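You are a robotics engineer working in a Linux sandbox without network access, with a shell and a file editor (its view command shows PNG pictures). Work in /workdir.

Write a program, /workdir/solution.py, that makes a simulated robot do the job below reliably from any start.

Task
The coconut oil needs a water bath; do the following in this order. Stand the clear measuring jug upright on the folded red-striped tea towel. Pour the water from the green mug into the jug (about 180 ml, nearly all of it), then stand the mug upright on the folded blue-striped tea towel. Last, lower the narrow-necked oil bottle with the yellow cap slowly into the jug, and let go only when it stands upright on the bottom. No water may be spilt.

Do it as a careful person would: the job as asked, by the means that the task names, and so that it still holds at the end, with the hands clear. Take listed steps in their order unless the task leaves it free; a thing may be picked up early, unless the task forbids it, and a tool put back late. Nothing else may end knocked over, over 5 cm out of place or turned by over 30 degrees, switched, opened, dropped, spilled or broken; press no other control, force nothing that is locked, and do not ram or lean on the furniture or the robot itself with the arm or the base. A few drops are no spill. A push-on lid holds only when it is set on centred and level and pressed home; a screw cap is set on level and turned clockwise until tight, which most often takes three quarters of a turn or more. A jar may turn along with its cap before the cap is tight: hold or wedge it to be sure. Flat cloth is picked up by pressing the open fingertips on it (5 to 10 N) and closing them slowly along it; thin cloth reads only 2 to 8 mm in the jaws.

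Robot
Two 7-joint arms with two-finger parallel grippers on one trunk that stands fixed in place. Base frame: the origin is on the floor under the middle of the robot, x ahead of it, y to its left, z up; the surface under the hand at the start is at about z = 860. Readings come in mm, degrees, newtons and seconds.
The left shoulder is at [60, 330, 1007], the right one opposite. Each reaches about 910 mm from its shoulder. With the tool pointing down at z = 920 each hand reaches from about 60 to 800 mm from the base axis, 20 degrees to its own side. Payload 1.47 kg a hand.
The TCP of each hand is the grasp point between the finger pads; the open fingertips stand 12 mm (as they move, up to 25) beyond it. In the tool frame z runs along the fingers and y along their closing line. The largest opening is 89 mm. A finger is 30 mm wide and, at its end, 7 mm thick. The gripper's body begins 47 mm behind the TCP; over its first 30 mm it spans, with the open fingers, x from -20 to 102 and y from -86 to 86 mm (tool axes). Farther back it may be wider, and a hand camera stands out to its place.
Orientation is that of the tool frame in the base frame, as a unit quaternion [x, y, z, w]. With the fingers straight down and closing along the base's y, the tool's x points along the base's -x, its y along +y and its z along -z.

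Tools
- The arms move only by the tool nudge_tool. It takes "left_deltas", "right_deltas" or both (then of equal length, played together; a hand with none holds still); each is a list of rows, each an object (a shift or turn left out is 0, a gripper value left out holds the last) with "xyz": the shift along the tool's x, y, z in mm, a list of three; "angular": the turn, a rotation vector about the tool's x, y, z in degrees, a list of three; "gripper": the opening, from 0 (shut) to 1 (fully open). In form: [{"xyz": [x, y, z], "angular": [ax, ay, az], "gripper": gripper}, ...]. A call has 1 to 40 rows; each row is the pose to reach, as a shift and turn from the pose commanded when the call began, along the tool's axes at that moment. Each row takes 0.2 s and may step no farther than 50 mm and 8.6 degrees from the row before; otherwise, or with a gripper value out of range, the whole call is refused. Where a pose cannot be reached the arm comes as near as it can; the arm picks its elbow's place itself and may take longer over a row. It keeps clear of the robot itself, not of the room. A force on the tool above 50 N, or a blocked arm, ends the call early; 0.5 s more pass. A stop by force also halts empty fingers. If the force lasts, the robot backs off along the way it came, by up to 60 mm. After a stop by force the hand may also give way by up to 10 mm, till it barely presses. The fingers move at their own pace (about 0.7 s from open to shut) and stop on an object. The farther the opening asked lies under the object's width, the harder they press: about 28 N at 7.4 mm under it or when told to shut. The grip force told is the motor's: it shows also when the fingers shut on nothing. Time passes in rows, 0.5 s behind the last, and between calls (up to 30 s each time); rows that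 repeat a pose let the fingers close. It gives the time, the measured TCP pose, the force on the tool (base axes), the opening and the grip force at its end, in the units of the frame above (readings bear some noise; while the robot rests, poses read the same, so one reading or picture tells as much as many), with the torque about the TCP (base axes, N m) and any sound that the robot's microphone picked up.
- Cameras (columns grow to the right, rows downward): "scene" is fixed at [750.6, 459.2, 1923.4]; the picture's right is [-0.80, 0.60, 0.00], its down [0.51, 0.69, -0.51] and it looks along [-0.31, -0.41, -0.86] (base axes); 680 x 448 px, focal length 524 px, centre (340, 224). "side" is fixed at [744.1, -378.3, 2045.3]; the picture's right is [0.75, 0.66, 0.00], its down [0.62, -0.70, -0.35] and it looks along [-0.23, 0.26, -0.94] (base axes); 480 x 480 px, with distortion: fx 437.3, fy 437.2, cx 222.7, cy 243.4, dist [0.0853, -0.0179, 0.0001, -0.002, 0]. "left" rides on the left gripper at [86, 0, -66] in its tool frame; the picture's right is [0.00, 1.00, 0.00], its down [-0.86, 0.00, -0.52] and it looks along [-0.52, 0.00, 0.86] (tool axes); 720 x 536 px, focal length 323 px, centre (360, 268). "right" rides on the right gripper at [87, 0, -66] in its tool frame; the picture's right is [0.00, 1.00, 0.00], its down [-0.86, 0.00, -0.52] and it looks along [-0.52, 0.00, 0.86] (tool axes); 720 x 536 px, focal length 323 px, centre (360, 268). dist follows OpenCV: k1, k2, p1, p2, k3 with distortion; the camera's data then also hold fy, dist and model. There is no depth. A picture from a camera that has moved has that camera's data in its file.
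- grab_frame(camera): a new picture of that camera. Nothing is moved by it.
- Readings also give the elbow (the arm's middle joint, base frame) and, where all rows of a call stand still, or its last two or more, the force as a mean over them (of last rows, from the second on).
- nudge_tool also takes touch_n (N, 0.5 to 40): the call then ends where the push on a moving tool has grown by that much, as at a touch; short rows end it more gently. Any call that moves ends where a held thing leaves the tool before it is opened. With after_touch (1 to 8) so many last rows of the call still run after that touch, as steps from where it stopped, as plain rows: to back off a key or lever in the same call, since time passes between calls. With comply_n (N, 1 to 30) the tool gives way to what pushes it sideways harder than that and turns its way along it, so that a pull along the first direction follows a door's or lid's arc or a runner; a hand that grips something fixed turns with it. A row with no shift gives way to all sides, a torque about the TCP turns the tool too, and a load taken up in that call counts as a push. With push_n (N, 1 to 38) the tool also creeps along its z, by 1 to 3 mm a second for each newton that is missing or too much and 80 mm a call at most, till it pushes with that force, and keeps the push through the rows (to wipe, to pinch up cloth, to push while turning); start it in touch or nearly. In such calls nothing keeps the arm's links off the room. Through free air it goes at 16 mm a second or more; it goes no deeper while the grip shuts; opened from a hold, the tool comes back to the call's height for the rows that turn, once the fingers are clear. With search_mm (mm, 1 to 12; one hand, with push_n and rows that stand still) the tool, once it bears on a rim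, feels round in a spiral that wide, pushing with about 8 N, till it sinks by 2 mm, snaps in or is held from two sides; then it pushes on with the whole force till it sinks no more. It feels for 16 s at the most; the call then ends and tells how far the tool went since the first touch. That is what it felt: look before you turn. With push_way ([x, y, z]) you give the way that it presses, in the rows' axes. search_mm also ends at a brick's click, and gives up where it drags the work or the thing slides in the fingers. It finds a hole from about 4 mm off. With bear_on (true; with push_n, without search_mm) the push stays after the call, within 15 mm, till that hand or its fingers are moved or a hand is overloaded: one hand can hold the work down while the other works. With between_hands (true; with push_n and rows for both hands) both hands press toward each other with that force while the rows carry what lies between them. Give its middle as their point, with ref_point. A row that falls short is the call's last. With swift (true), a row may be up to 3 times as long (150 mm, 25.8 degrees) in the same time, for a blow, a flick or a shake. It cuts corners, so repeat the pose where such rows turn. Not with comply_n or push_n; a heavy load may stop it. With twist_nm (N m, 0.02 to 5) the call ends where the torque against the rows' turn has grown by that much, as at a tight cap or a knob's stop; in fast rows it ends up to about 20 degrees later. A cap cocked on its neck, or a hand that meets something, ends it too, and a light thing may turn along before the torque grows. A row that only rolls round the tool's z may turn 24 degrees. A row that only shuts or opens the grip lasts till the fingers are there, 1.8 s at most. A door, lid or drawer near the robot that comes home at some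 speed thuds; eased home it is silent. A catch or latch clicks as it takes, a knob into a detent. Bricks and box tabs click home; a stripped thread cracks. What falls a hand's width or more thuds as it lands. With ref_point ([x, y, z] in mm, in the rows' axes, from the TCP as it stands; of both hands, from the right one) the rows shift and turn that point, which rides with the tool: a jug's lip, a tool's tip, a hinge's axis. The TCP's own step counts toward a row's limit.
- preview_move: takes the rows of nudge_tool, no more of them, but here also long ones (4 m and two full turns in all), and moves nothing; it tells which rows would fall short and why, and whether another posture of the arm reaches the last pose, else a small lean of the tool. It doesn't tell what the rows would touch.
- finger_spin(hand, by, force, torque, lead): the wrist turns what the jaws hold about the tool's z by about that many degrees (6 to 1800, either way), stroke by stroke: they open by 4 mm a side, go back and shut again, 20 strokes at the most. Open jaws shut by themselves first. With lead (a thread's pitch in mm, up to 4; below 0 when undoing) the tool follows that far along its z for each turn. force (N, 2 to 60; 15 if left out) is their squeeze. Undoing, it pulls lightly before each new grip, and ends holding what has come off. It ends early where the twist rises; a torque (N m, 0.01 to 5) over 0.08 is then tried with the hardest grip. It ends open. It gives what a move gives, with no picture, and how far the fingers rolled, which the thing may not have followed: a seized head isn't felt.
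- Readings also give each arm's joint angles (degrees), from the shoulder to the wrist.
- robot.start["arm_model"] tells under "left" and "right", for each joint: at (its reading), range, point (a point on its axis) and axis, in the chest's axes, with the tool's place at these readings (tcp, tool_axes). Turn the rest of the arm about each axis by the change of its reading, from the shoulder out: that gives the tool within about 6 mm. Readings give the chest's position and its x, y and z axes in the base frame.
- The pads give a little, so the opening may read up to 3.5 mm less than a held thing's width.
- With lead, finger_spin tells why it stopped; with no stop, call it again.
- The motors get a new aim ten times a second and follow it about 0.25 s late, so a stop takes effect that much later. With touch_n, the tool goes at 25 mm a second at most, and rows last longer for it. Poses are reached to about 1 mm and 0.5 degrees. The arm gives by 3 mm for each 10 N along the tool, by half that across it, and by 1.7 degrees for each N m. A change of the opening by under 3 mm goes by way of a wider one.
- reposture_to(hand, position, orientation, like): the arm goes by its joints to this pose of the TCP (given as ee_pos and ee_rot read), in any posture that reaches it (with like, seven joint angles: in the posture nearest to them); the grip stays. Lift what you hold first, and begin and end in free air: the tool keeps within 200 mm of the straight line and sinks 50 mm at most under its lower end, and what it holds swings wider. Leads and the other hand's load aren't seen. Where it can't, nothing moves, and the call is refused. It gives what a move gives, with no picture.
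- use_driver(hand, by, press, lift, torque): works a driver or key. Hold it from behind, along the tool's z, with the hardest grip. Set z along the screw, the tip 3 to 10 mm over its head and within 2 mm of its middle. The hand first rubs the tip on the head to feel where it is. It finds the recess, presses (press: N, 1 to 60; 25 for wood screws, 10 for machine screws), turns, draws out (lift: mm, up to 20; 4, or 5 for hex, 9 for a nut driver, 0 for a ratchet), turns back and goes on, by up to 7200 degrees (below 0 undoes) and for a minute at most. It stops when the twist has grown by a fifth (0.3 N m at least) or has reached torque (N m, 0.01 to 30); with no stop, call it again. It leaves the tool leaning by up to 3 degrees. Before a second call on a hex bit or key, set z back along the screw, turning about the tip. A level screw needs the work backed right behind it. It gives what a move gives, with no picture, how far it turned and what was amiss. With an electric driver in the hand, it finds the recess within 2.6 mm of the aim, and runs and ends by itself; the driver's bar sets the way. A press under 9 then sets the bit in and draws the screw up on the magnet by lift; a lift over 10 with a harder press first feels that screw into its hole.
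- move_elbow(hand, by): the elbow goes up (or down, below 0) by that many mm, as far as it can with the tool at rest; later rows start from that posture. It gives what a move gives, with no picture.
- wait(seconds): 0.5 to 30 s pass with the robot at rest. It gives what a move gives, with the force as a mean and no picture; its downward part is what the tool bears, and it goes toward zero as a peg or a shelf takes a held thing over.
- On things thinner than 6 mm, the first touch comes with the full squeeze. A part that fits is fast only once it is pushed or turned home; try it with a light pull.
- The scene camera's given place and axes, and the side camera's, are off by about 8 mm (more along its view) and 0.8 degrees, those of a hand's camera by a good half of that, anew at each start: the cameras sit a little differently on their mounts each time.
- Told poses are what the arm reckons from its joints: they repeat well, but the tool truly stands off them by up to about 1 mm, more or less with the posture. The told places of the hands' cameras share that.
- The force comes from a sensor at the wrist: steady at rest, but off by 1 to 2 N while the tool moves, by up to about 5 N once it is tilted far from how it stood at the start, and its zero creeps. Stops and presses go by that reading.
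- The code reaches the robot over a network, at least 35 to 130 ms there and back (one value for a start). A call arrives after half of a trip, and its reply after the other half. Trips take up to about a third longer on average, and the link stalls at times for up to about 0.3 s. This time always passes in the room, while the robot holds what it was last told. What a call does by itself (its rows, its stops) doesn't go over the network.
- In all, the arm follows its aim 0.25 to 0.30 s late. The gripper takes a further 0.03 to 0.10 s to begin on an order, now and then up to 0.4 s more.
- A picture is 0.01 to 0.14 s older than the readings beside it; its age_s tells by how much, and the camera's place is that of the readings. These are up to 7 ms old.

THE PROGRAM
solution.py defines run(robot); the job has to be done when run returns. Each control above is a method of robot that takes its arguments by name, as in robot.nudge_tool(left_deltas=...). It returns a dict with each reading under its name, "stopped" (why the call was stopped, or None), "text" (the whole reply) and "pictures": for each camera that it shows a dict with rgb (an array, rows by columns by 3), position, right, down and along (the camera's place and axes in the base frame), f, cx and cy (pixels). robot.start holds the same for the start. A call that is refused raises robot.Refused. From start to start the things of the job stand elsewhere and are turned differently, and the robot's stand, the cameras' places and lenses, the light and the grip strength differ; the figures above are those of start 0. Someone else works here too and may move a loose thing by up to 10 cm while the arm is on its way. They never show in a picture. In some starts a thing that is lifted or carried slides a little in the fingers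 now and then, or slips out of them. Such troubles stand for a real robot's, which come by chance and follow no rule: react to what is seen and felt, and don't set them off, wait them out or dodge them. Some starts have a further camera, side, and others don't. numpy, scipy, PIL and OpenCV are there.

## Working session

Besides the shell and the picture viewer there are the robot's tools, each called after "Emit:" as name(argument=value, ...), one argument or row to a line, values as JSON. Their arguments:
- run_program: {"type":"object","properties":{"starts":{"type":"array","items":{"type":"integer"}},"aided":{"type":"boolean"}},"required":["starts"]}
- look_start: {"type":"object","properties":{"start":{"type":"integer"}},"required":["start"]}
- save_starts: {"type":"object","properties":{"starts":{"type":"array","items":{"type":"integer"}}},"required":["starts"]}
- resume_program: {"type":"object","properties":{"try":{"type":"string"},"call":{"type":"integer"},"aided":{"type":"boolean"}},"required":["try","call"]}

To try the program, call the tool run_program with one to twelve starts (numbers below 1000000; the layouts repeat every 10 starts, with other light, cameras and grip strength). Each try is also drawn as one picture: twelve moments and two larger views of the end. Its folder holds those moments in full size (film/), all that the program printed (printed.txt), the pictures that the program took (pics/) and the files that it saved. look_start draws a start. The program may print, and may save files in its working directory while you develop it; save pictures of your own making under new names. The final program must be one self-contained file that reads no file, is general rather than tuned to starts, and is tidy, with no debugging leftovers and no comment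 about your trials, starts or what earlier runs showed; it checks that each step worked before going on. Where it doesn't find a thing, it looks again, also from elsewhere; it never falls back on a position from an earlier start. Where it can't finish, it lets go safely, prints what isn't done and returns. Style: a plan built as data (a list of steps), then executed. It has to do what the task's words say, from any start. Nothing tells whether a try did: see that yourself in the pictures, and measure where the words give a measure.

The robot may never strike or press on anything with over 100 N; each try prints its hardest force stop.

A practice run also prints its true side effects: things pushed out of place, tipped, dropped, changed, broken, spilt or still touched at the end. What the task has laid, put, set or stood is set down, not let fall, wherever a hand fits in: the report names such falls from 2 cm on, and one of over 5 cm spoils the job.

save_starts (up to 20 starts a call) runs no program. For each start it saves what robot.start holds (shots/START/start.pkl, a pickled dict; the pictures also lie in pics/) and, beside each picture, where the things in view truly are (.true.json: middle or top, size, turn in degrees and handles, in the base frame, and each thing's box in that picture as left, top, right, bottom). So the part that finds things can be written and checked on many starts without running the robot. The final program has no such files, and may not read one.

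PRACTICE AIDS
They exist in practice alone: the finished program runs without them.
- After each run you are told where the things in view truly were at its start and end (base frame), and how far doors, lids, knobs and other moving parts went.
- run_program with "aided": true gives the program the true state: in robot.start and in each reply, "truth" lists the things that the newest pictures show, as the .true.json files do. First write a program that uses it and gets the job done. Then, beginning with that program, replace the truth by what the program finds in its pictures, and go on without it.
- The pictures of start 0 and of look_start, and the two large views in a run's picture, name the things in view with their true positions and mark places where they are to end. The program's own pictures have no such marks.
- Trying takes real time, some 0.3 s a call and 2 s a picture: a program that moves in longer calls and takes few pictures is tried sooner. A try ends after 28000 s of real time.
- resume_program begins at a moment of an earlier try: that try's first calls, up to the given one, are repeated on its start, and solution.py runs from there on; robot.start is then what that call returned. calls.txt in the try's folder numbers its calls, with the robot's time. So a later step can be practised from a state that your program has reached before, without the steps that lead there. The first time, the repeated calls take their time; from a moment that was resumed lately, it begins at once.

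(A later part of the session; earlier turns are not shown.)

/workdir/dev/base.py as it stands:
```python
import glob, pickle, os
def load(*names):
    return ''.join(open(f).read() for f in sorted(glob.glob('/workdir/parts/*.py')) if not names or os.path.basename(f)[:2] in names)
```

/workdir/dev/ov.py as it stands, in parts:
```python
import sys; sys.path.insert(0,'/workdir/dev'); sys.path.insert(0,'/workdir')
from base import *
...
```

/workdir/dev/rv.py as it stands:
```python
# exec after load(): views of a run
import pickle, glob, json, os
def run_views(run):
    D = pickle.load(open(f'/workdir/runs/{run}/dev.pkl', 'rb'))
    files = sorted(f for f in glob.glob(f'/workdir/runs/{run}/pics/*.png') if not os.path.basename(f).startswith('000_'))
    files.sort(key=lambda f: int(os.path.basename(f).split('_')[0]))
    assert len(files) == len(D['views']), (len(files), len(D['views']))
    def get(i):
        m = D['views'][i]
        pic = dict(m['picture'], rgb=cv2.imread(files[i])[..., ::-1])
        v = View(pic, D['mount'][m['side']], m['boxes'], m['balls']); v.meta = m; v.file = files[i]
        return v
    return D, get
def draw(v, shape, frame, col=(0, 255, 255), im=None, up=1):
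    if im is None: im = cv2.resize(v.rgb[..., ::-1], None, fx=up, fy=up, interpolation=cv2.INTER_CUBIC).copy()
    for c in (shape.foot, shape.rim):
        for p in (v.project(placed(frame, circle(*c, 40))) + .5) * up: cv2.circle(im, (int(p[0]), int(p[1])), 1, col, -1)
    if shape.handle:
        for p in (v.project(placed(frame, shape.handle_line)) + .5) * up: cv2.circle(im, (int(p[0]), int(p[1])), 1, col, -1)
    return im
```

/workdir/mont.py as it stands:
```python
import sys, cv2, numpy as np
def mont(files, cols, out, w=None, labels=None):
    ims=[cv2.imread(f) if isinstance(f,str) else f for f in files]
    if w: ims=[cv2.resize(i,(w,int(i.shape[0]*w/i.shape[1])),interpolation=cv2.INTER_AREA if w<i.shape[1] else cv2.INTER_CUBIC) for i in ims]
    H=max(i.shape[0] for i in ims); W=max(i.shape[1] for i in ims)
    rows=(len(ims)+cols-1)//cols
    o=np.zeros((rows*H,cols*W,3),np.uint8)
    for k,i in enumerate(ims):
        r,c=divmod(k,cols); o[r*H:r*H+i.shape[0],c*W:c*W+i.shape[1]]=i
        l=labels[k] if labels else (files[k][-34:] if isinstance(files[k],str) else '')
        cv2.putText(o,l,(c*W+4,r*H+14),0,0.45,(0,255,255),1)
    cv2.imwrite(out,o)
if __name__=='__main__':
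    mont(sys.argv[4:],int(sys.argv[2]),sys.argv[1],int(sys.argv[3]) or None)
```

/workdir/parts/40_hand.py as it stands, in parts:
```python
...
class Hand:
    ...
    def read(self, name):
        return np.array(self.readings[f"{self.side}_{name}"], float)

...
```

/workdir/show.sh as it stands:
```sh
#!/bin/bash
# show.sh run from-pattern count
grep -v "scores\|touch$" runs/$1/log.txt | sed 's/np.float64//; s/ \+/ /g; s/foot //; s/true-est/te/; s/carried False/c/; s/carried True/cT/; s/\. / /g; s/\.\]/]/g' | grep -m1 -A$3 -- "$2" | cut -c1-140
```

```bash
cd /workdir; cat runs/013_start1/log.txt | cut -c1-220
```

```text
[0s #0 v0] STEP find the things 
[37s #23 v8] mount [ 1.5  2.6 -7.6  0.1  0.1  0. ] 2137 
[61s #40 v16] mount [-1.5 -3.   5.9 -0.2 -0.2 -0. ] 2130 
[61s #40 v16] towel red [ 460. -180.  877.] yaw 6 0.81 ERR [ 0.  2. 18.]
[61s #40 v16] towel blue [547. 309. 877.] yaw 60 0.77 ERR [-2.  1. 18.]
[61s #40 v16] spot jug [592.  103.7 860. ] yaw 0 0.76 ERR [0.7 0.7 0. ]
[61s #40 v16] scores 0.19 0.10 
[61s #40 v16] handle jug [592.  103.7 860. ] yaw -93 ERR [0.7 0.7 0. ] yaw -2
[61s #40 v16] spot mug [ 422.6 -515.3  860. ] yaw 0 0.62 ERR [-0.   1.9  0. ]
[61s #40 v16] scores 0.41 0.02 
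[61s #40 v16] handle mug [ 422.6 -515.3  860. ] yaw 141 ERR [-0.   1.9  0. ] yaw 1
[61s #40 v16] spot bottle [660.1 -59.5 860. ] yaw 0 0.77 ERR [1.1 0.5 0. ]
[61s #40 v16] STEP stand the jug on the red towel 
[84s #48 v18] spot jug [592.2 104.6 860. ] yaw 0 0.66 ERR [0.9 1.6 0. ]
[84s #48 v18] scores 0.18 0.10 
[84s #48 v18] handle jug [592.2 104.6 860. ] yaw -93 ERR [0.9 1.6 0. ] yaw -2
[84s #48 v18] grasp left jug 16 1.42 [554.7 146.2 982. ] az 42 pitch 86 (0, 0) 
[90s #51 v19] spot jug [591.9 103.9 860. ] yaw 0 0.76 ERR [0.6 1.  0. ]
[90s #51 v19] scores 0.26 0.11 
[90s #51 v19] handle jug [591.9 103.9 860. ] yaw -93 ERR [0.6 1.  0. ] yaw -2
[92s #53 v20] spot jug [591.7 103.7 860. ] yaw 0 0.78 ERR [0.4 0.7 0. ]
[92s #53 v20] scores 0.34 0.11 
[92s #53 v20] handle jug [591.7 103.7 860. ] yaw -93 ERR [0.4 0.7 0. ] yaw -2
[98s #56 v20] closed 5.70 26.5 [-0.4  0.   0. ] [-0.  0. -0.] 
[100s #57 v20] carried False 5.70 jug foot [592. 103. 884.] tilt 0 | true-est [-2.1 -1.6  0.2] tilt 0 
[101s #58 v20] weight [0.2 0.3 1.7] [0.1 0.1 0. ] 
[101s #59 v21] grip jug foot [592. 103. 884.] tilt 0 | true-est [-2.1 -1.6  0.2] tilt 0 0.00 0.70 
[101s #61 v23] towel red [ 458. -188.  877.] yaw 0 0.73 ERR [-2. -6. 18.]
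[101s #61 v23] carry 1.31 (0, 0) 903.00 
[106s #62 v23] carried False 5.70 jug foot [ 460. -179.  903.] tilt 0 | true-est [-2.  -1.6 -0.4] tilt 1 
[106s #64 v25] grip jug foot [ 460. -179.  889.] tilt 0 | true-est [-2.  -1.6 13.6] tilt 1 14.00 0.59 
[106s #64 v25] towel red [ 455. -191.  877.] yaw 6 0.37 ERR [-5. -9. 18.]
[108s #65 v25] carried False 5.70 jug foot [ 459. -180.  889.] tilt 0 | true-est [-1.8 -0.8 13.4] tilt 1 
[111s #67 v25] carried False 5.70 jug foot [ 460. -181.  887.] tilt 0 | true-est [-2.2 -0.6 13.6] tilt 1 
[115s #69 v25] carried False 5.70 jug foot [ 460. -180.  867.] tilt 0 | true-est [-2.5 -1.4 13.4] tilt 1 
[118s #71 v25] carried False 5.70 jug foot [ 460. -180.  866.] tilt 0 | true-est [-2.3 -1.4 13.5] tilt 1 
[121s #73 v25] carried False 5.70 jug foot [ 460. -180.  865.] tilt 0 | true-est [-2.2 -0.4 14. ] tilt 1 
[123s #75 v25] carried False 5.70 jug foot [ 460. -179.  865.] tilt 0 | true-est [-2.3 -0.7 13.6] tilt 1 
[126s #77 v25] carried False 5.70 jug foot [ 460. -179.  864.] tilt 0 | true-est [-2.3 -0.6 13.7] tilt 1 
[129s #79 v25] carried False 5.70 jug foot [ 460. -180.  863.] tilt 0 | true-est [-2.4 -0.5 13.2] tilt 1 
[132s #81 v25] carried False 5.70 jug foot [ 460. -180.  863.] tilt 0 | true-est [-2.2 -1.5 13.4] tilt 1 
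[135s #83 v25] carried False 5.70 jug foot [ 460. -180.  863.] tilt 0 | true-est [-2.2 -1.3 13.6] tilt 0 
[136s #85 v26] grip jug foot [ 460. -180.  877.] tilt 0 | true-est [-2.2 -1.4 -0.4] tilt 0 0.00 0.65 
[137s #86 v26] down -0.22 2.98 
[142s #91 v28] spot jug [ 458.8 -180.4  877. ] yaw 0 0.66 ERR [ 1.3 -0.4  0. ]
[142s #91 v28] scores 0.53 0.08 
[142s #91 v28] handle jug [ 458.8 -180.4  877. ] yaw -93 ERR [ 1.3 -0.4  0. ] yaw -1
[142s #91 v28] STEP pour the mug's water into the jug 
[162s #100 v30] spot mug [ 422.8 -514.2  860. ] yaw 0 0.69 ERR [0.2 3.  0. ]
[162s #100 v30] scores 0.35 0.02 
[162s #100 v30] handle mug [ 422.8 -514.2  860. ] yaw 140 ERR [0.2 3.  0. ] yaw -0
[162s #100 v30] grasp right mug 16 9.50 [ 422.8 -514.2  932.3] az 94 pitch 55 (np.float64(-65.0), 100, 22.0) 
[173s #105 v31] spot mug [ 422.6 -513.   860. ] yaw 0 0.61 ERR [-0.   4.2  0. ]
[173s #105 v31] scores 0.35 0.02 
[173s #105 v31] handle mug [ 422.6 -513.   860. ] yaw 141 ERR [-0.   4.2  0. ] yaw 1
[177s #108 v32] spot mug [ 422.5 -514.7  860. ] yaw 0 0.40 ERR [-0.1  2.5  0. ]
[195s #121 v36] spot mug [ 422.6 -514.5  860. ] yaw 0 0.65 ERR [-0.   2.7  0. ]
[195s #121 v36] scores 0.36 0.01 
[195s #121 v36] handle mug [ 422.6 -514.5  860. ] yaw 140 ERR [-0.   2.7  0. ] yaw -0
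   NOTE #122 right hand out of reach, approached as far as the arm can row 32 (row 32: the arm is stretched; short by 4.0 mm and 1.0 degrees)
[221s #126 v36] closed 78.30 28.0 [ 0.8 -0.1  0. ] [0.  0.1 0.1] 
[223s #127 v36] carried False 78.30 mug foot [ 423. -514.  885.] tilt 0 | true-est [ 1.  -3.2  0.1] tilt 0 
[224s #128 v36] weight [ 0. -0.  5.] [0.  0.1 0.1] 
[224s #129 v37] grip mug foot [ 422. -514.  884.] tilt 0 | true-est [ 1.1 -3.3  1.2] tilt 0 1.00 0.59 
[224s #130 v38] spot jug [ 458.7 -180.7  877. ] yaw 0 0.80 ERR [ 1.2 -0.7  0. ]
[224s #130 v38] scores 0.52 0.06 
[224s #130 v38] handle jug [ 458.7 -180.7  877. ] yaw -93 ERR [ 1.2 -0.7  0. ] yaw -1
[224s #130 v38] carry 8.58 (np.float64(-65.0), 100, 22.0) 903.00 
[228s #131 v38] carried False 77.50 mug foot [ 443. -398. 1048.] tilt 0 | true-est [ 0.8 -3.1 -0. ] tilt 0 
[228s #132 v39] grip mug foot [ 443. -398. 1045.] tilt 0 | true-est [ 0.8 -3.1  3. ] tilt 0 4.00 0.50 
[231s #133 v39] carried False 77.20 mug foot [ 469. -240. 1048.] tilt 0 | true-est [-0.7 -0.9  0.6] tilt 2 
[231s #135 v41] spot jug [ 459.4 -182.2  877. ] yaw 0 0.72 ERR [ 1.9 -2.2  0. ]
[231s #135 v41] scores 0.47 0.06 
[231s #135 v41] handle jug [ 459.4 -182.2  877. ] yaw -93 ERR [ 1.9 -2.2  0. ] yaw -1
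[231s #136 v42] grip mug foot [ 469. -240. 1052.] tilt 0 | true-est [-0.7 -1.  -3.4] tilt 2 0.00 0.52 
[233s #137 v42] carried False 77.20 mug foot [ 469. -241. 1042.] tilt 0 | true-est [-1.2 -1.1 -2.5] tilt 3 
[239s #139 v42] carried False 77.20 mug foot [ 479. -290. 1039.] tilt 38 | true-est [-1.  -2.7 -1.8] tilt 36 
[242s #140 v42] carried False 77.20 mug foot [ 477. -281. 1110.] tilt 108 | true-est [-1.  -2.6  1.2] tilt 106 
[245s #141 v42] pouring [-0.1 -0.7  1.7] 
[250s #142 v42] carried False 77.20 mug foot [ 471. -241. 1042.] tilt 0 | true-est [-1.2 -1.  -2.6] tilt 2 
[253s #143 v42] poured [np.float64(191.64118246687053)] 
[257s #144 v42] carried False 77.20 mug foot [ 442. -397.  902.] tilt 0 | true-est [-1.2  1.  -5.3] tilt 3 
[257s #144 v42] STEP stand the mug on the blue towel 
[257s #145 v43] grip mug foot [ 442. -397.  902.] tilt 0 | true-est [-1.2  1.  -5.3] tilt 3 0.00 0.40 
[257s #145 v43] carry inf (0, -135) 903.00 
[257s #145 v43] carry 10.87 (5, 0) 1047.00 
[265s #146 v43] carried False 77.50 mug foot [ 423.  105. 1048.] tilt 0 | true-est [ -1.6   1.6 -12.5] tilt 2 
[265s #147 v44] grip mug foot [ 423.  105. 1044.] tilt 0 | true-est [-1.6  1.6 -8.5] tilt 2 4.00 0.40 
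[266s #148 v44] carried False 77.50 mug foot [ 423.  105. 1044.] tilt 0 | true-est [-1.8  1.5 -8.6] tilt 2 
[276s #150 v44] carried False 77.50 mug foot [422. 105. 870.] tilt 0 | true-est [-1.8  1.9 -8.3] tilt 2 
   STOP #152 stopped in row 4 (right hand): touch
[279s #153 v44] carried True 77.50 mug foot [422. 106. 870.] tilt 0 | true-est [-1.5  1.7 -8.4] tilt 2 
[282s #155 v44] carried False 77.50 mug foot [422. 105. 870.] tilt 0 | true-est [-1.7  1.2 -8.3] tilt 2 
[283s #157 v45] grip mug foot [422. 105. 871.] tilt 0 | true-est [-1.7  1.3 -9.3] tilt 2 3.00 0.35 
[284s #158 v45] down 10.74 2.49 
[304s #169 v47] spot mug [419.1 111.6 860. ] yaw 0 0.69 ERR [-0.7  1.3  0. ]
[304s #169 v47] scores 0.54 0.01 
[304s #169 v47] handle mug [419.1 111.6 860. ] yaw 170 ERR [-0.7  1.3  0. ] yaw -2
[304s #169 v47] grasp left mug 16 1.32 [419.1 111.6 927.9] az 170 pitch 65 (0, 0) 
[314s #174 v48] spot mug [418.4 111.6 860. ] yaw 0 0.50 ERR [-1.4  1.3  0. ]
[314s #174 v48] scores 0.53 0.01 
[314s #174 v48] handle mug [418.4 111.6 860. ] yaw 170 ERR [-1.4  1.3  0. ] yaw -2
[316s #176 v49] spot mug [417.2 111.6 860. ] yaw 0 0.55 ERR [-2.6  1.3  0. ]
[316s #176 v49] scores 0.53 0.01 
[316s #176 v49] handle mug [417.2 111.6 860. ] yaw 170 ERR [-2.6  1.3  0. ] yaw -2
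[324s #180 v49] closed 77.20 27.9 [0.  0.1 0.6] [-0.  -0.1  0. ] 
[326s #181 v49] carried False 77.20 mug foot [417. 112. 886.] tilt 0 | true-est [ 2.8 -0.9 -0.1] tilt 0 
[327s #182 v49] weight [0.1 0.  3.2] [-0.  -0.1  0. ] 
[327s #183 v50] grip mug foot [417. 112. 883.] tilt 0 | true-est [ 2.8 -0.9  1. ] tilt 0 2.00 0.33 
[327s #185 v52] towel blue [554. 280. 877.] yaw 72 0.10 ERR [  5. -28.  18.]
[332s #189 v54] towel blue [549. 296. 877.] yaw 60 0.25 ERR [  0. -12.  18.]
[332s #189 v54] carry 1.17 (0, 0) 903.00 
[336s #190 v54] carried False 77.20 mug foot [549. 295. 903.] tilt 0 | true-est [ 3.3 -0.9  1.6] tilt 0 
[336s #192 v56] grip mug foot [549. 295. 903.] tilt 0 | true-est [ 3.3 -0.9  1.6] tilt 0 1.00 0.18 
[336s #192 v56] towel blue [553. 309. 877.] yaw 60 0.63 ERR [ 4.  1. 18.]
[337s #193 v56] carried False 77.20 mug foot [549. 296. 903.] tilt 0 | true-est [ 3.4 -1.   1.6] tilt 0 
[340s #195 v56] carried False 77.20 mug foot [549. 297. 887.] tilt 0 | true-est [ 3.  -0.9  1.4] tilt 0 
   STOP #197 stopped in row 10 (left hand): touch
[345s #198 v56] carried True 77.20 mug foot [549. 297. 876.] tilt 0 | true-est [ 3.1 -0.8  1. ] tilt 0 
[348s #200 v56] carried False 77.20 mug foot [549. 297. 875.] tilt 0 | true-est [ 3.2 -0.8  1.2] tilt 0 
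[349s #202 v57] grip mug foot [549. 297. 875.] tilt 0 | true-est [ 3.2 -0.8  1.2] tilt 0 6.00 0.14 
[350s #203 v57] down -1.65 2.32 
[356s #208 v59] spot mug [549.7 297.2 877. ] yaw 0 0.44 ERR [-2.2  0.9  0. ]
[356s #208 v59] scores 0.49 0.00 
[356s #208 v59] handle mug [549.7 297.2 877. ] yaw 171 ERR [-2.2  0.9  0. ] yaw -1
[356s #208 v59] STEP lower the bottle into the jug 
[369s #216 v61] spot bottle [659.7 -59.  860. ] yaw 0 0.79 ERR [0.7 1.  0. ]
[369s #216 v61] grasp right bottle 16 3.48 [ 659.7  -59.  1064. ] az -150 pitch 65 (0, 0) 
[377s #221 v62] spot bottle [659.8 -60.2 860. ] yaw 0 0.82 ERR [ 0.8 -0.2  0. ]
[381s #224 v63] spot bottle [659.6 -60.1 860. ] yaw 0 0.83 ERR [ 0.6 -0.1  0. ]
[386s #227 v63] closed 34.30 28.2 [ 0.6 -0.7 -0.1] [0.1 0.1 0. ] 
[388s #228 v63] carried False 34.30 bottle foot [659. -59. 885.] tilt 0 | true-est [-0.2 -0.7 -1. ] tilt 0 
[389s #229 v63] weight [ 0.1 -0.1  2.1] [0.  0.1 0. ] 
[389s #230 v64] grip bottle foot [659. -59. 885.] tilt 0 | true-est [-0.2 -0.8 -0.6] tilt 0 0.00 0.39 
[389s #231 v65] spot jug [ 458.8 -179.7  877. ] yaw 0 0.80 ERR [1.3 0.3 0. ]
[389s #231 v65] scores 0.46 0.05 
[389s #231 v65] handle jug [ 458.8 -179.7  877. ] yaw -93 ERR [1.3 0.3 0. ] yaw -1
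[389s #231 v65] carry 2.98 (0, 0) 903.00 
[393s #232 v65] carried False 34.30 bottle foot [ 596.  -97. 1054.] tilt 0 | true-est [-1.  -0.5 -0.7] tilt 0 
[393s #233 v66] grip bottle foot [ 596.  -97. 1053.] tilt 0 | true-est [-1.  -0.5  0.3] tilt 0 1.00 0.51 
[396s #234 v66] carried False 34.30 bottle foot [ 459. -179. 1054.] tilt 0 | true-est [-1.2 -0.5  0.1] tilt 0 
[396s #236 v68] spot jug [ 458.5 -179.1  877. ] yaw 0 0.67 ERR [1.  0.9 0. ]
[396s #236 v68] scores 0.46 0.04 
[396s #236 v68] handle jug [ 458.5 -179.1  877. ] yaw -93 ERR [1.  0.9 0. ] yaw -1
[396s #237 v69] grip bottle foot [ 459. -179. 1054.] tilt 0 | true-est [-1.2 -0.5  0.1] tilt 0 1.00 0.51 
[398s #238 v69] carried False 34.30 bottle foot [ 458. -179. 1054.] tilt 0 | true-est [-0.4 -0.6 -0.4] tilt 0 
[406s #240 v69] carried False 34.30 bottle foot [ 459. -179.  891.] tilt 0 | true-est [-0.9 -0.8  0.4] tilt 0 
   STOP #242 stopped in row 9 (right hand): touch
[411s #243 v69] carried True 34.30 bottle foot [ 459. -179.  880.] tilt 0 | true-est [-1.  -0.9  0.1] tilt 0 
[413s #245 v70] grip bottle foot [ 459. -179.  880.] tilt 0 | true-est [-1.  -0.9  0.1] tilt 0 1.00 0.43 
[414s #246 v70] down -0.65 1.55 
[418s #250 v72] spot bottle [ 458.7 -179.6  881. ] yaw 0 0.80 ERR [0.7 0.4 0. ]
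[418s #250 v72] STEP take the hands clear and look it all over 
[433s #258 v74] spot jug [ 458.4 -179.8  877. ] yaw 0 0.65 ERR [0.9 0.2 0. ]
[433s #258 v74] scores 0.46 0.03 
[433s #258 v74] handle jug [ 458.4 -179.8  877. ] yaw -93 ERR [0.9 0.2 0. ] yaw -1
[433s #258 v74] spot mug [551.6 297.2 877. ] yaw 0 0.50 ERR [-0.3  0.9  0. ]
[433s #258 v74] scores 0.52 0.00 
[433s #258 v74] handle mug [551.6 297.2 877. ] yaw 171 ERR [-0.3  0.9  0. ] yaw -1
[433s #258 v74] spot bottle [ 459.6 -178.4  881. ] yaw 0 0.75 ERR [1.6 1.6 0. ]
[433s #258 v74] towel red [ 458. -167.  877.] yaw 6 0.33 ERR [-2. 16. 18.]
[433s #258 v74] towel blue [547. 309. 877.] yaw 60 0.52 ERR [-2.  1. 18.]
>>> All is done.
>>> real 974 cpu 26
```

View /workdir/runs/013_start1/film.png

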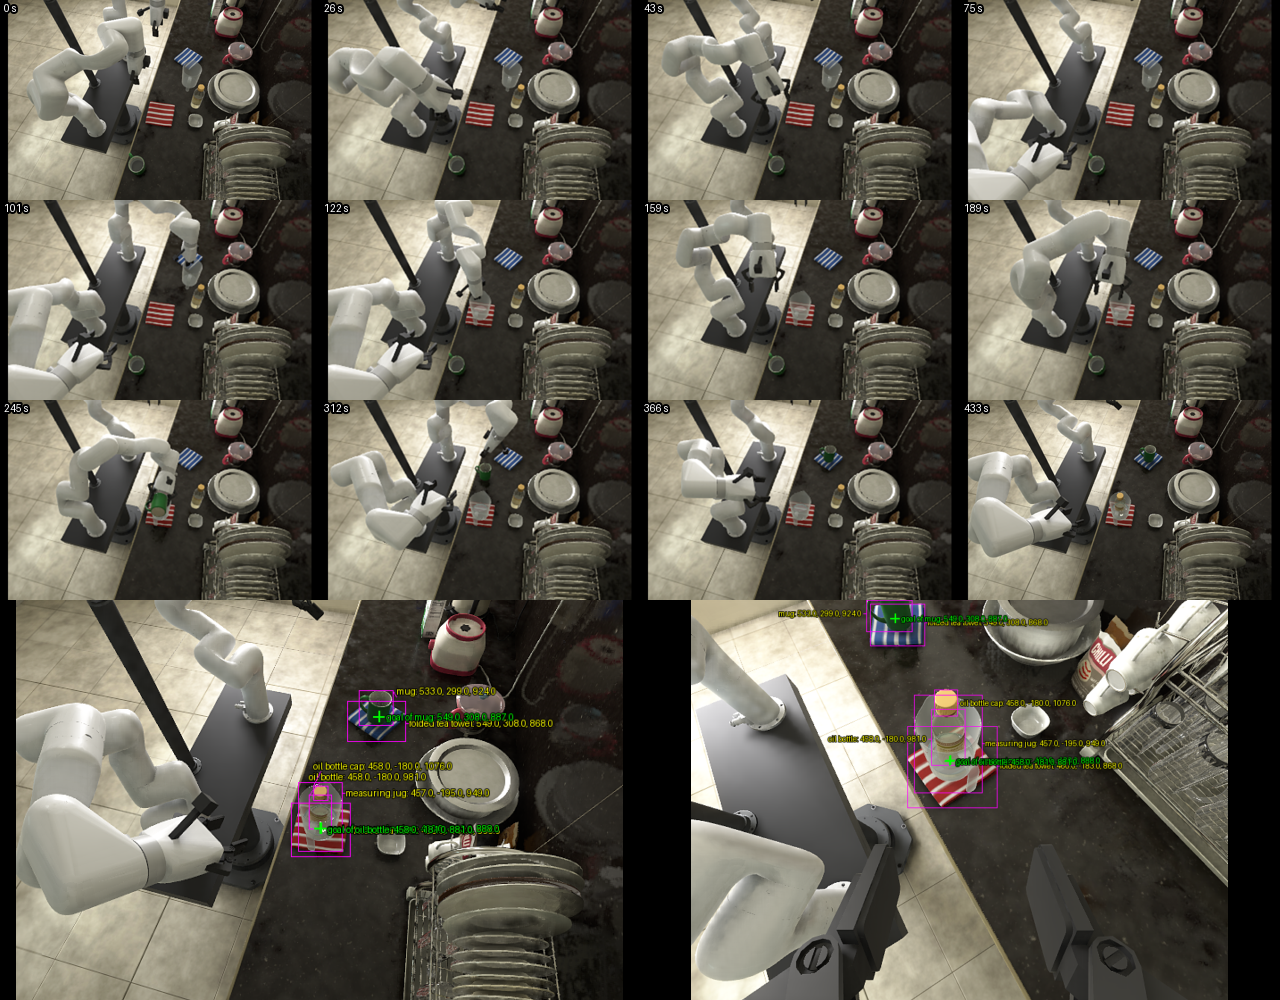

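```bash
cd /workdir; mkdir -p viz; cat > exp/grips.py <<'EOF'
import sys; sys.path[:0]=['/workdir','/workdir/dev']
from base import *
def log(*a): pass
exec(load('00','10','20','30')); exec(open('/workdir/dev/rv.py').read())
from mont import mont
for run in sys.argv[1:]:
    D,get=run_views(run)
    ims=[]
    for i,m in enumerate(D['views']):
        for name,(F,h) in m['things'].items():
            if h==m['side']:
                v=get(i); im=v.rgb[...,::-1].copy()
                cv2.putText(im,f"{run} v{i} {name} t={m['t']:.0f}",(10,30),0,0.9,(0,255,255),2)
                ims.append(cv2.resize(im,(400,298)))
    while len(ims)%5: ims.append(np.zeros_like(ims[0]))
    cv2.imwrite(f'/workdir/viz/grips_{run}.png',np.vstack([np.hstack(ims[i:i+5]) for i in range(0,len(ims),5)]))
EOF
python3 exp/grips.py 013_start1 013_start4 013_start3; ls viz | grep grips
```

```text
grips_013_start1.png
grips_013_start3.png
grips_013_start4.png
```

View /workdir/viz/grips_013_start1.png

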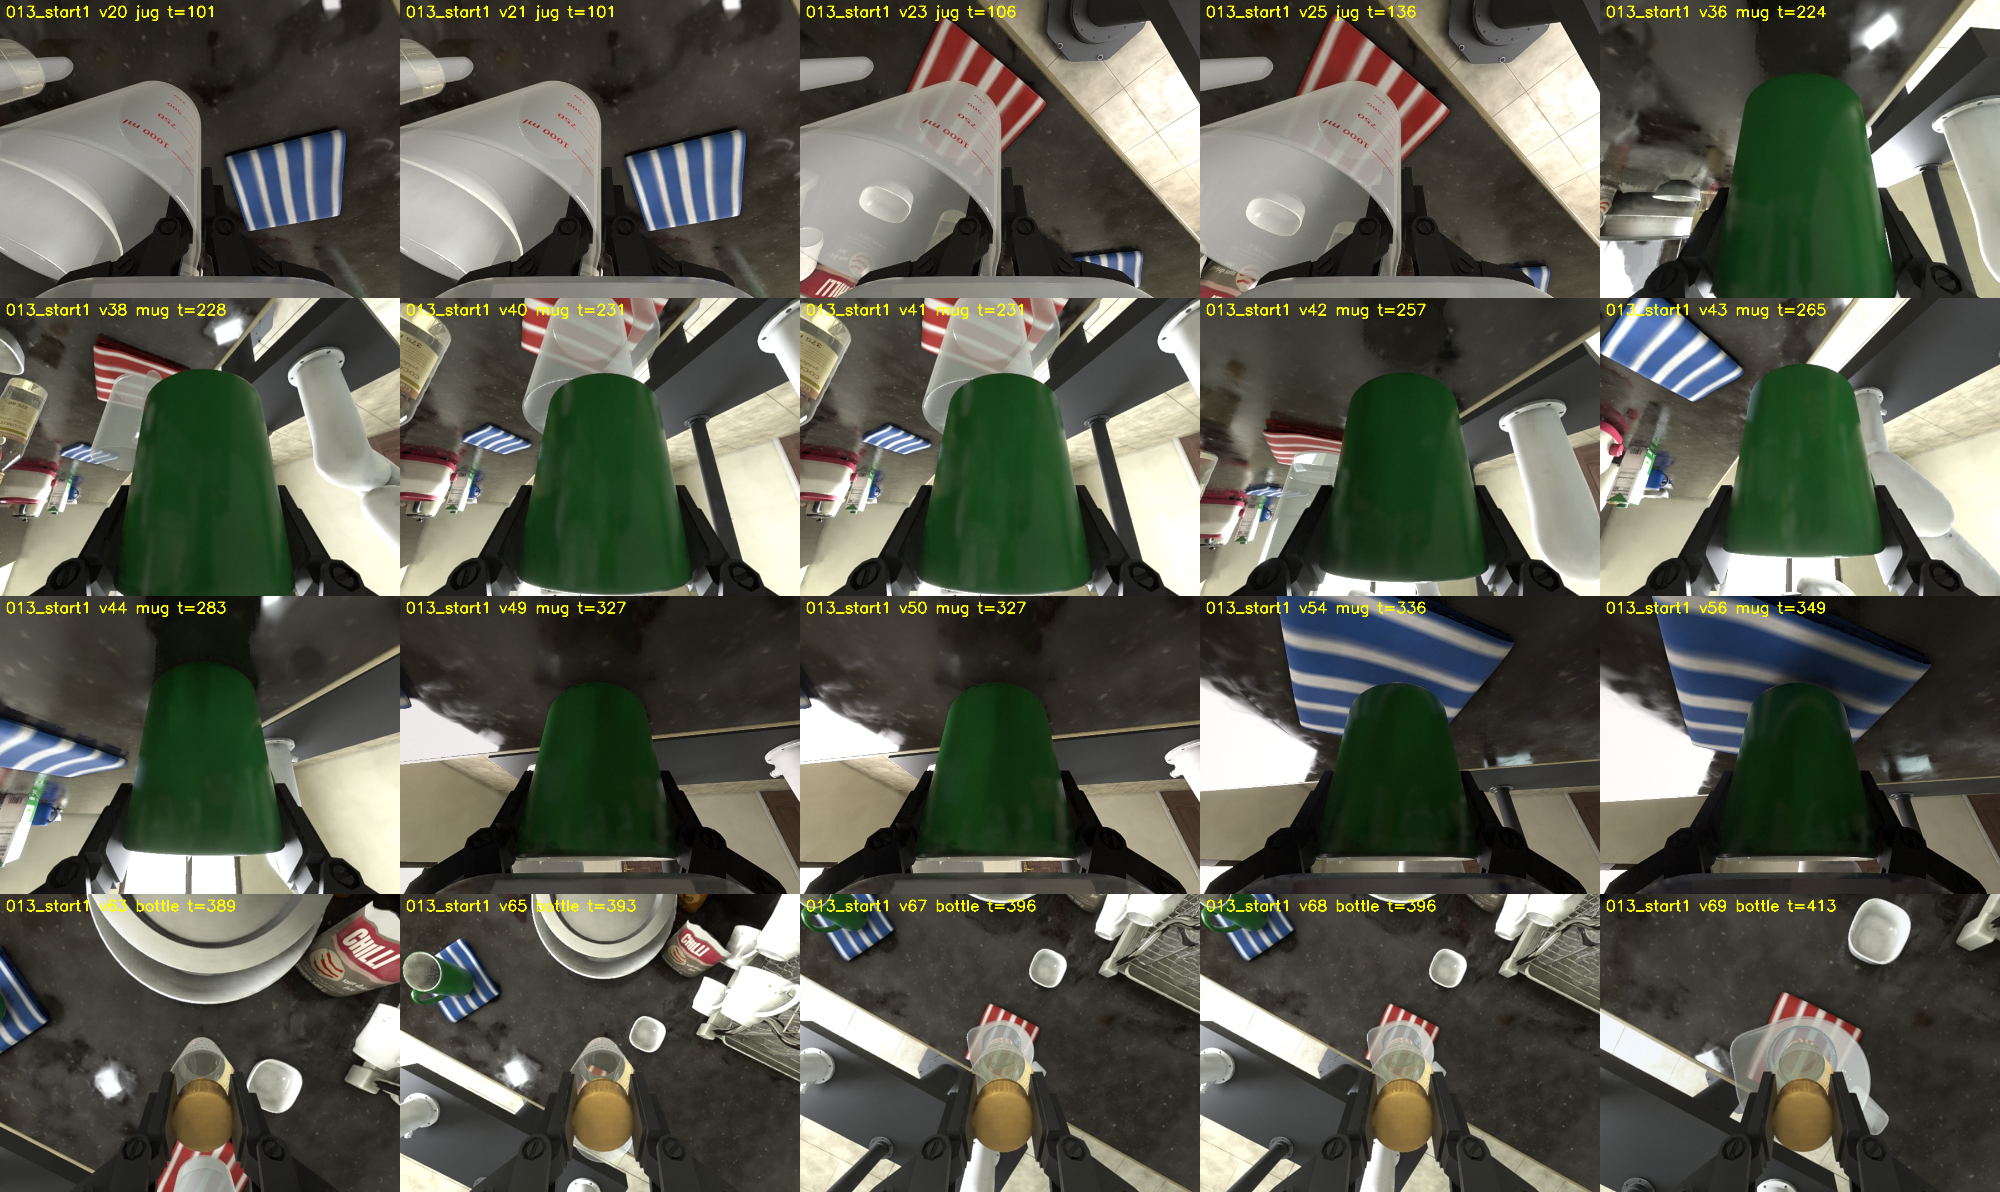

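View /workdir/viz/grips_013_start4.png

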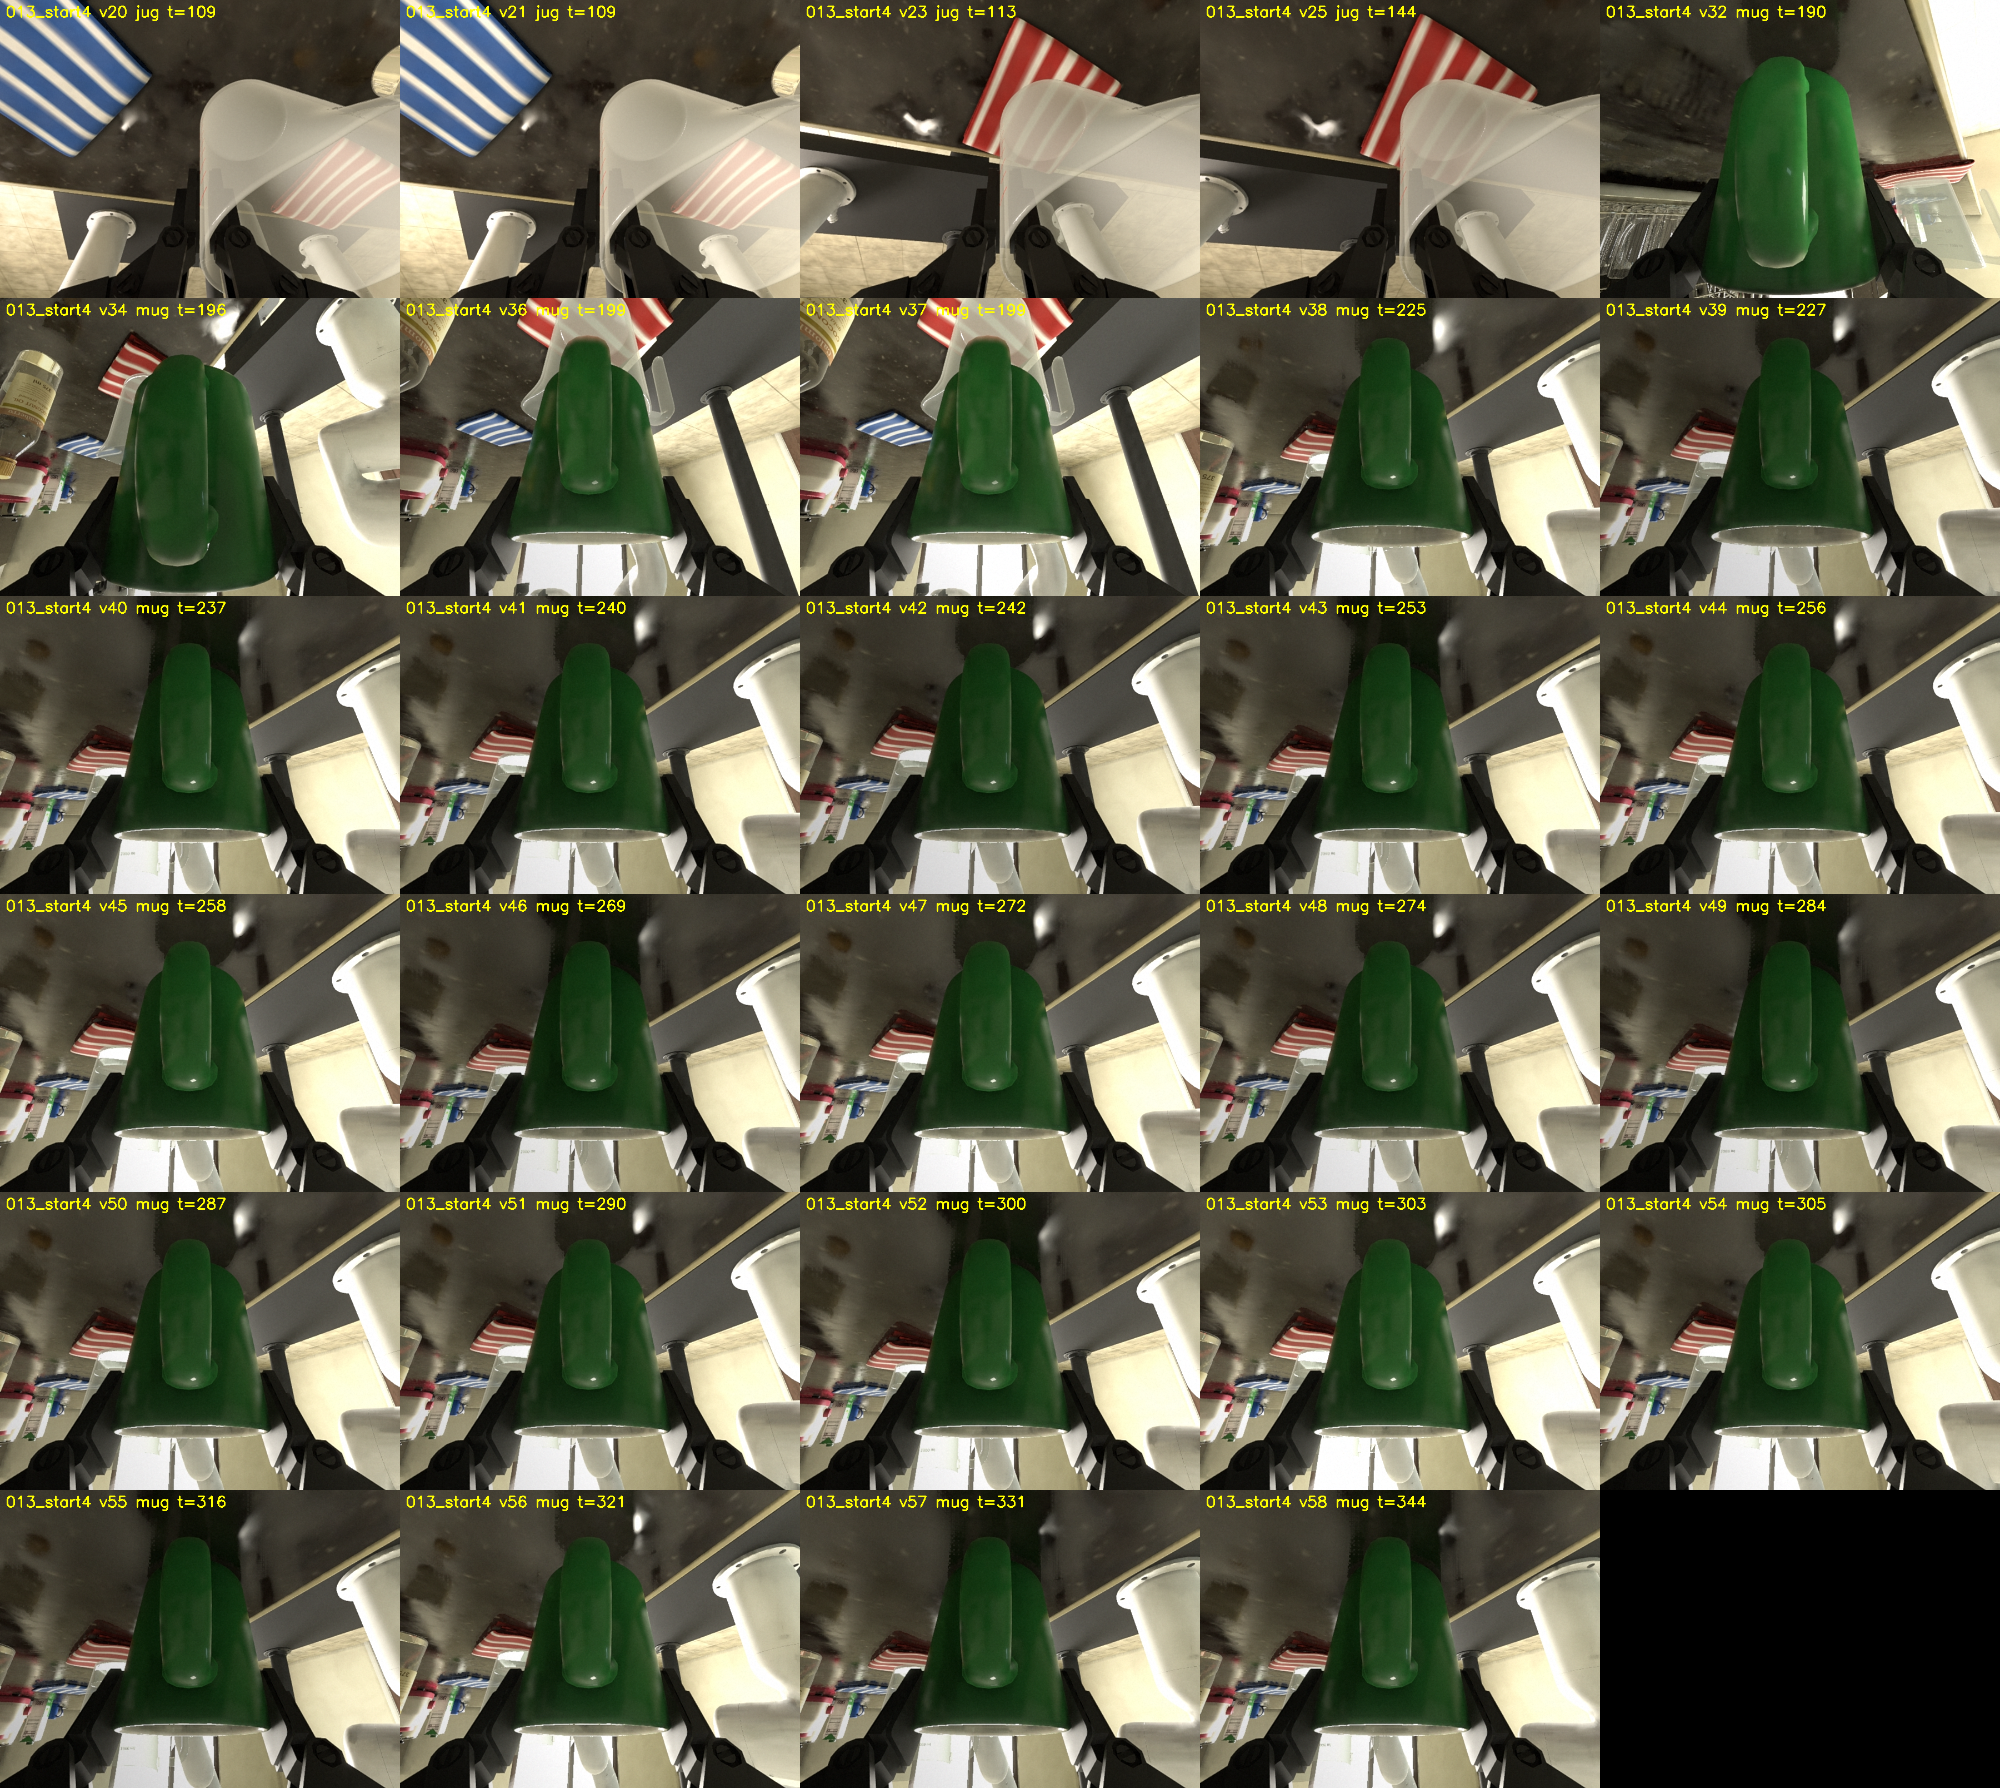

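```bash
cd /workdir; ./show.sh 013_start4 "STEP stand the jug" 90 | grep -v handle
```

```text
[63s #40 v16] STEP stand the jug on the red towel 
[89s #48 v18] spot jug [468.7 137.8 860 ] yaw 0 0.73 ERR [-0.9 0.2 0 ]
[89s #48 v18] grasp left jug 16 1.29 [455.6 192.3 982 ] az -166 pitch 86 (0, 0) 
[98s #53 v19] spot jug [468.8 138.4 860 ] yaw 0 0.74 ERR [-0.8 0.8 0 ]
[100s #55 v20] spot jug [468.3 137.7 860 ] yaw 0 0.83 ERR [-1.3 0.1 0 ]
[106s #58 v20] closed 5.90 27.7 [ 0.1 -0.5 -0.1] [-0 0 0] 
[108s #59 v20] c 5.90 jug [469 137 886] tilt 0 | te [-0.3 0.2 -1.3] tilt 0 
[109s #60 v20] weight [-0.1 0.1 1.4] [ 0.1 0 -0 ] 
[109s #61 v21] grip jug [469 137 884] tilt 0 | te [-0.3 1.1 0.9] tilt 0 2.00 0.74 
[109s #63 v23] towel red [380 -74 877] yaw 78 0.74 ERR [-1 -7 18]
[109s #63 v23] carry 1.18 (0, 0) 903.00 
[113s #64 v23] c 5.90 jug [382 -66 903] tilt 0 | te [-0.2 0.3 1.1] tilt 0 
[113s #66 v25] grip jug [382 -66 890] tilt 0 | te [-0.2 0.3 14.1] tilt 0 15.00 0.56 
[113s #66 v25] towel red [383 -71 877] yaw 78 0.40 ERR [ 2 -4 18]
[115s #67 v25] c 5.90 jug [382 -65 890] tilt 0 | te [ 0.4 1.1 14.3] tilt 1 
[118s #69 v25] c 5.90 jug [382 -65 887] tilt 0 | te [-0 0.1 13.8] tilt 1 
[122s #71 v25] c 5.90 jug [382 -66 867] tilt 0 | te [ 0.7 0.4 13.4] tilt 1 
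[125s #73 v25] c 5.90 jug [382 -65 866] tilt 0 | te [ 0.6 0.1 13.8] tilt 1 
[128s #75 v25] c 5.90 jug [382 -66 865] tilt 0 | te [-0.3 0.7 13.7] tilt 1 
[131s #77 v25] c 5.90 jug [382 -66 864] tilt 0 | te [-0.2 0.7 14.2] tilt 1 
[134s #79 v25] c 5.90 jug [382 -66 863] tilt 0 | te [ 0.2 0.5 14.1] tilt 1 
[137s #81 v25] c 5.90 jug [382 -66 863] tilt 0 | te [ 0 0.6 13.3] tilt 0 
[140s #83 v25] c 5.90 jug [382 -66 863] tilt 0 | te [ 0 0.7 13.4] tilt 0 
[142s #85 v25] c 5.90 jug [382 -67 863] tilt 0 | te [-0.2 0.9 13.8] tilt 0 
[144s #87 v26] grip jug [382 -66 878] tilt 0 | te [-0.2 0.7 -1.1] tilt 0 0.00 0.63 
[145s #88 v26] down 0.59 2.50 
[151s #93 v28] spot jug [381.8 -64.3 877 ] yaw 0 0.68 ERR [0.2 1 0 ]
[151s #93 v28] STEP pour the mug's water into the jug 
[166s #101 v30] spot mug [ 380.6 -445.9 860 ] yaw 0 0.66 ERR [-1.4 -0.8 0 ]
[166s #101 v30] grasp right mug 16 8.30 [ 380.6 -445.9 932.3] az 46 pitch 55 ((180.0), 120, 22.0) 
[176s #104 v31] spot mug [ 379.8 -445.6 860 ] yaw 0 0.78 ERR [-2.2 -0.5 0 ]
[180s #107 v32] spot mug [ 379.9 -445.8 860 ] yaw 0 0.74 ERR [-2.1 -0.7 0 ]
[187s #110 v32] closed 77.50 28.0 [ 0.7 -0.7 1.4] [0.2 0 0.1] 
[188s #111 v32] c 77.50 mug [ 380 -446 885] tilt 0 | te [ 1.5 1.3 -1.6] tilt 0 
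[190s #112 v32] weight [-0 0.1 5 ] [ 0.2 -0 0.1] 
[190s #113 v33] grip mug [ 380 -446 883] tilt 0 | te [1.4 1.3 0.5] tilt 0 2.00 0.62 
[190s #114 v34] spot jug [380.8 -66.6 877 ] yaw 0 0.73 ERR [-0.8 -1.2 0 ]
[190s #114 v34] carry 7.71 ((180.0), 120, 22.0) 903.00 
[196s #115 v34] c 77.50 mug [ 396 -278 1048] tilt 0 | te [-0.8 2.1 1.1] tilt 0 
[196s #116 v35] grip mug [ 396 -278 1048] tilt 0 | te [-0.8 2 1.1] tilt 0 2.00 0.45 
[199s #117 v35] c 77.50 mug [ 410 -118 1048] tilt 0 | te [ -4.7 6.3 -12.6] tilt 8 
[199s #119 v37] spot jug [381.2 -66.6 877 ] yaw 0 0.61 ERR [-0.4 -1.3 0 ]
[199s #120 v38] grip mug [ 410 -118 1050] tilt 0 | te [ -4.7 6.3 -14.6] tilt 8 0.00 0.34 
[201s #121 v38] c 77.50 mug [ 411 -118 1042] tilt 0 | te [ -3.8 7 -14 ] tilt 8 
[206s #123 v38] c 77.50 mug [ 436 -162 1039] tilt 38 | te [ 0.5 -2.1 -16.4] tilt 30 
[209s #124 v38] c 77.50 mug [ 431 -153 1110] tilt 108 | te [ 7.9 -15.2 -5.1] tilt 98 
[212s #125 v38] pouring [ 1.4 -3.9 0.7] 
 TRUTH #126 red [381 -68 859] -> [380 -64 859] yaw 77.0 -> 78.0 tilt 0
[218s #126 v38] c 77.50 mug [ 411 -119 1042] tilt 0 | te [ -5.7 8.6 -14.5] tilt 10 
[220s #127 v38] poured [(179.40876656472986)] 
[225s #128 v38] c 77.50 mug [ 395 -277 902] tilt 0 | te [ -5.8 8.7 -15.4] tilt 11 
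[225s #128 v38] STEP stand the mug on the blue towel 
[225s #129 v39] grip mug [ 395 -277 902] tilt 0 | te [ -5.8 8.7 -15.4] tilt 11 -5.00 0.19 
[225s #129 v39] carry inf (0, -135) 903.00 
[225s #129 v39] carry 3.12 (8, 0) 903.00 
[227s #130 v39] c 77.50 mug [ 380 -280 903] tilt 0 | te [ -4.5 8.8 -14.9] tilt 10 
[227s #131 v40] grip mug [ 380 -280 903] tilt 0 | te [ -4.5 8.8 -14.9] tilt 10 18.00 0.17 
[228s #132 v40] c 77.50 mug [ 380 -280 903] tilt 0 | te [ -4.7 8.6 -14.9] tilt 10 
[233s #135 v40] cT 77.50 mug [ 380 -280 876] tilt 0 | te [ -5.7 10 -14.7] tilt 8 
[236s #137 v40] c 77.50 mug [ 380 -280 876] tilt 0 | te [ -5.7 10 -14.5] tilt 8 
[237s #139 v41] grip mug [ 380 -280 876] tilt 0 | te [ -5.7 10 -14.5] tilt 8 17.00 0.15 
[238s #140 v41] down 15.94 2.29 
[240s #141 v41] c 77.50 mug [ 380 -280 895] tilt 0 | te [ -5.8 10.2 -14.5] tilt 8 
>>> stand the mug on the blue towel: the mug touched down too early
[240s #141 v41] STEP stand the mug on the blue towel 
[240s #142 v42] grip mug [ 380 -280 895] tilt 0 | te [ -5.8 10.2 -14.5] tilt 8 -3.00 0.14 
[240s #142 v42] carry inf (0, -135) 903.00 
[240s #142 v42] carry 3.12 (8, 0) 903.00 
[242s #143 v42] c 77.50 mug [ 380 -280 903] tilt 0 | te [ -6.3 10.5 -14.7] tilt 8 
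[242s #144 v43] grip mug [ 380 -280 903] tilt 0 | te [ -6.3 9.5 -14.7] tilt 8 -4.00 0.13 
[244s #145 v43] c 77.50 mug [ 380 -280 902] tilt 0 | te [ -6 9.7 -13.9] tilt 8 
[249s #148 v43] cT 77.50 mug [ 380 -279 876] tilt 0 | te [ -5.9 9.7 -14.8] tilt 8 
[252s #150 v43] c 77.50 mug [ 381 -279 876] tilt 0 | te [ -6 9.6 -14.6] tilt 8 
[253s #152 v44] grip mug [ 381 -279 876] tilt 0 | te [ -6 9.6 -14.6] tilt 8 17.00 0.15 
[254s #153 v44] down 16.04 2.09 
[256s #154 v44] c 77.50 mug [ 381 -280 895] tilt 0 | te [ -6 9.5 -14.5] tilt 8 
>>> stand the mug on the blue towel: the mug touched down too early
[256s #154 v44] STEP stand the mug on the blue towel 
[256s #155 v45] grip mug [ 381 -280 895] tilt 0 | te [ -6 9.5 -14.5] tilt 8 -3.00 0.14 
[256s #155 v45] carry inf (0, -135) 903.00 
[256s #155 v45] carry 3.12 (8, 0) 903.00 
[258s #156 v45] c 77.50 mug [ 380 -279 903] tilt 0 | te [ -5.7 9.8 -14.3] tilt 8 
```

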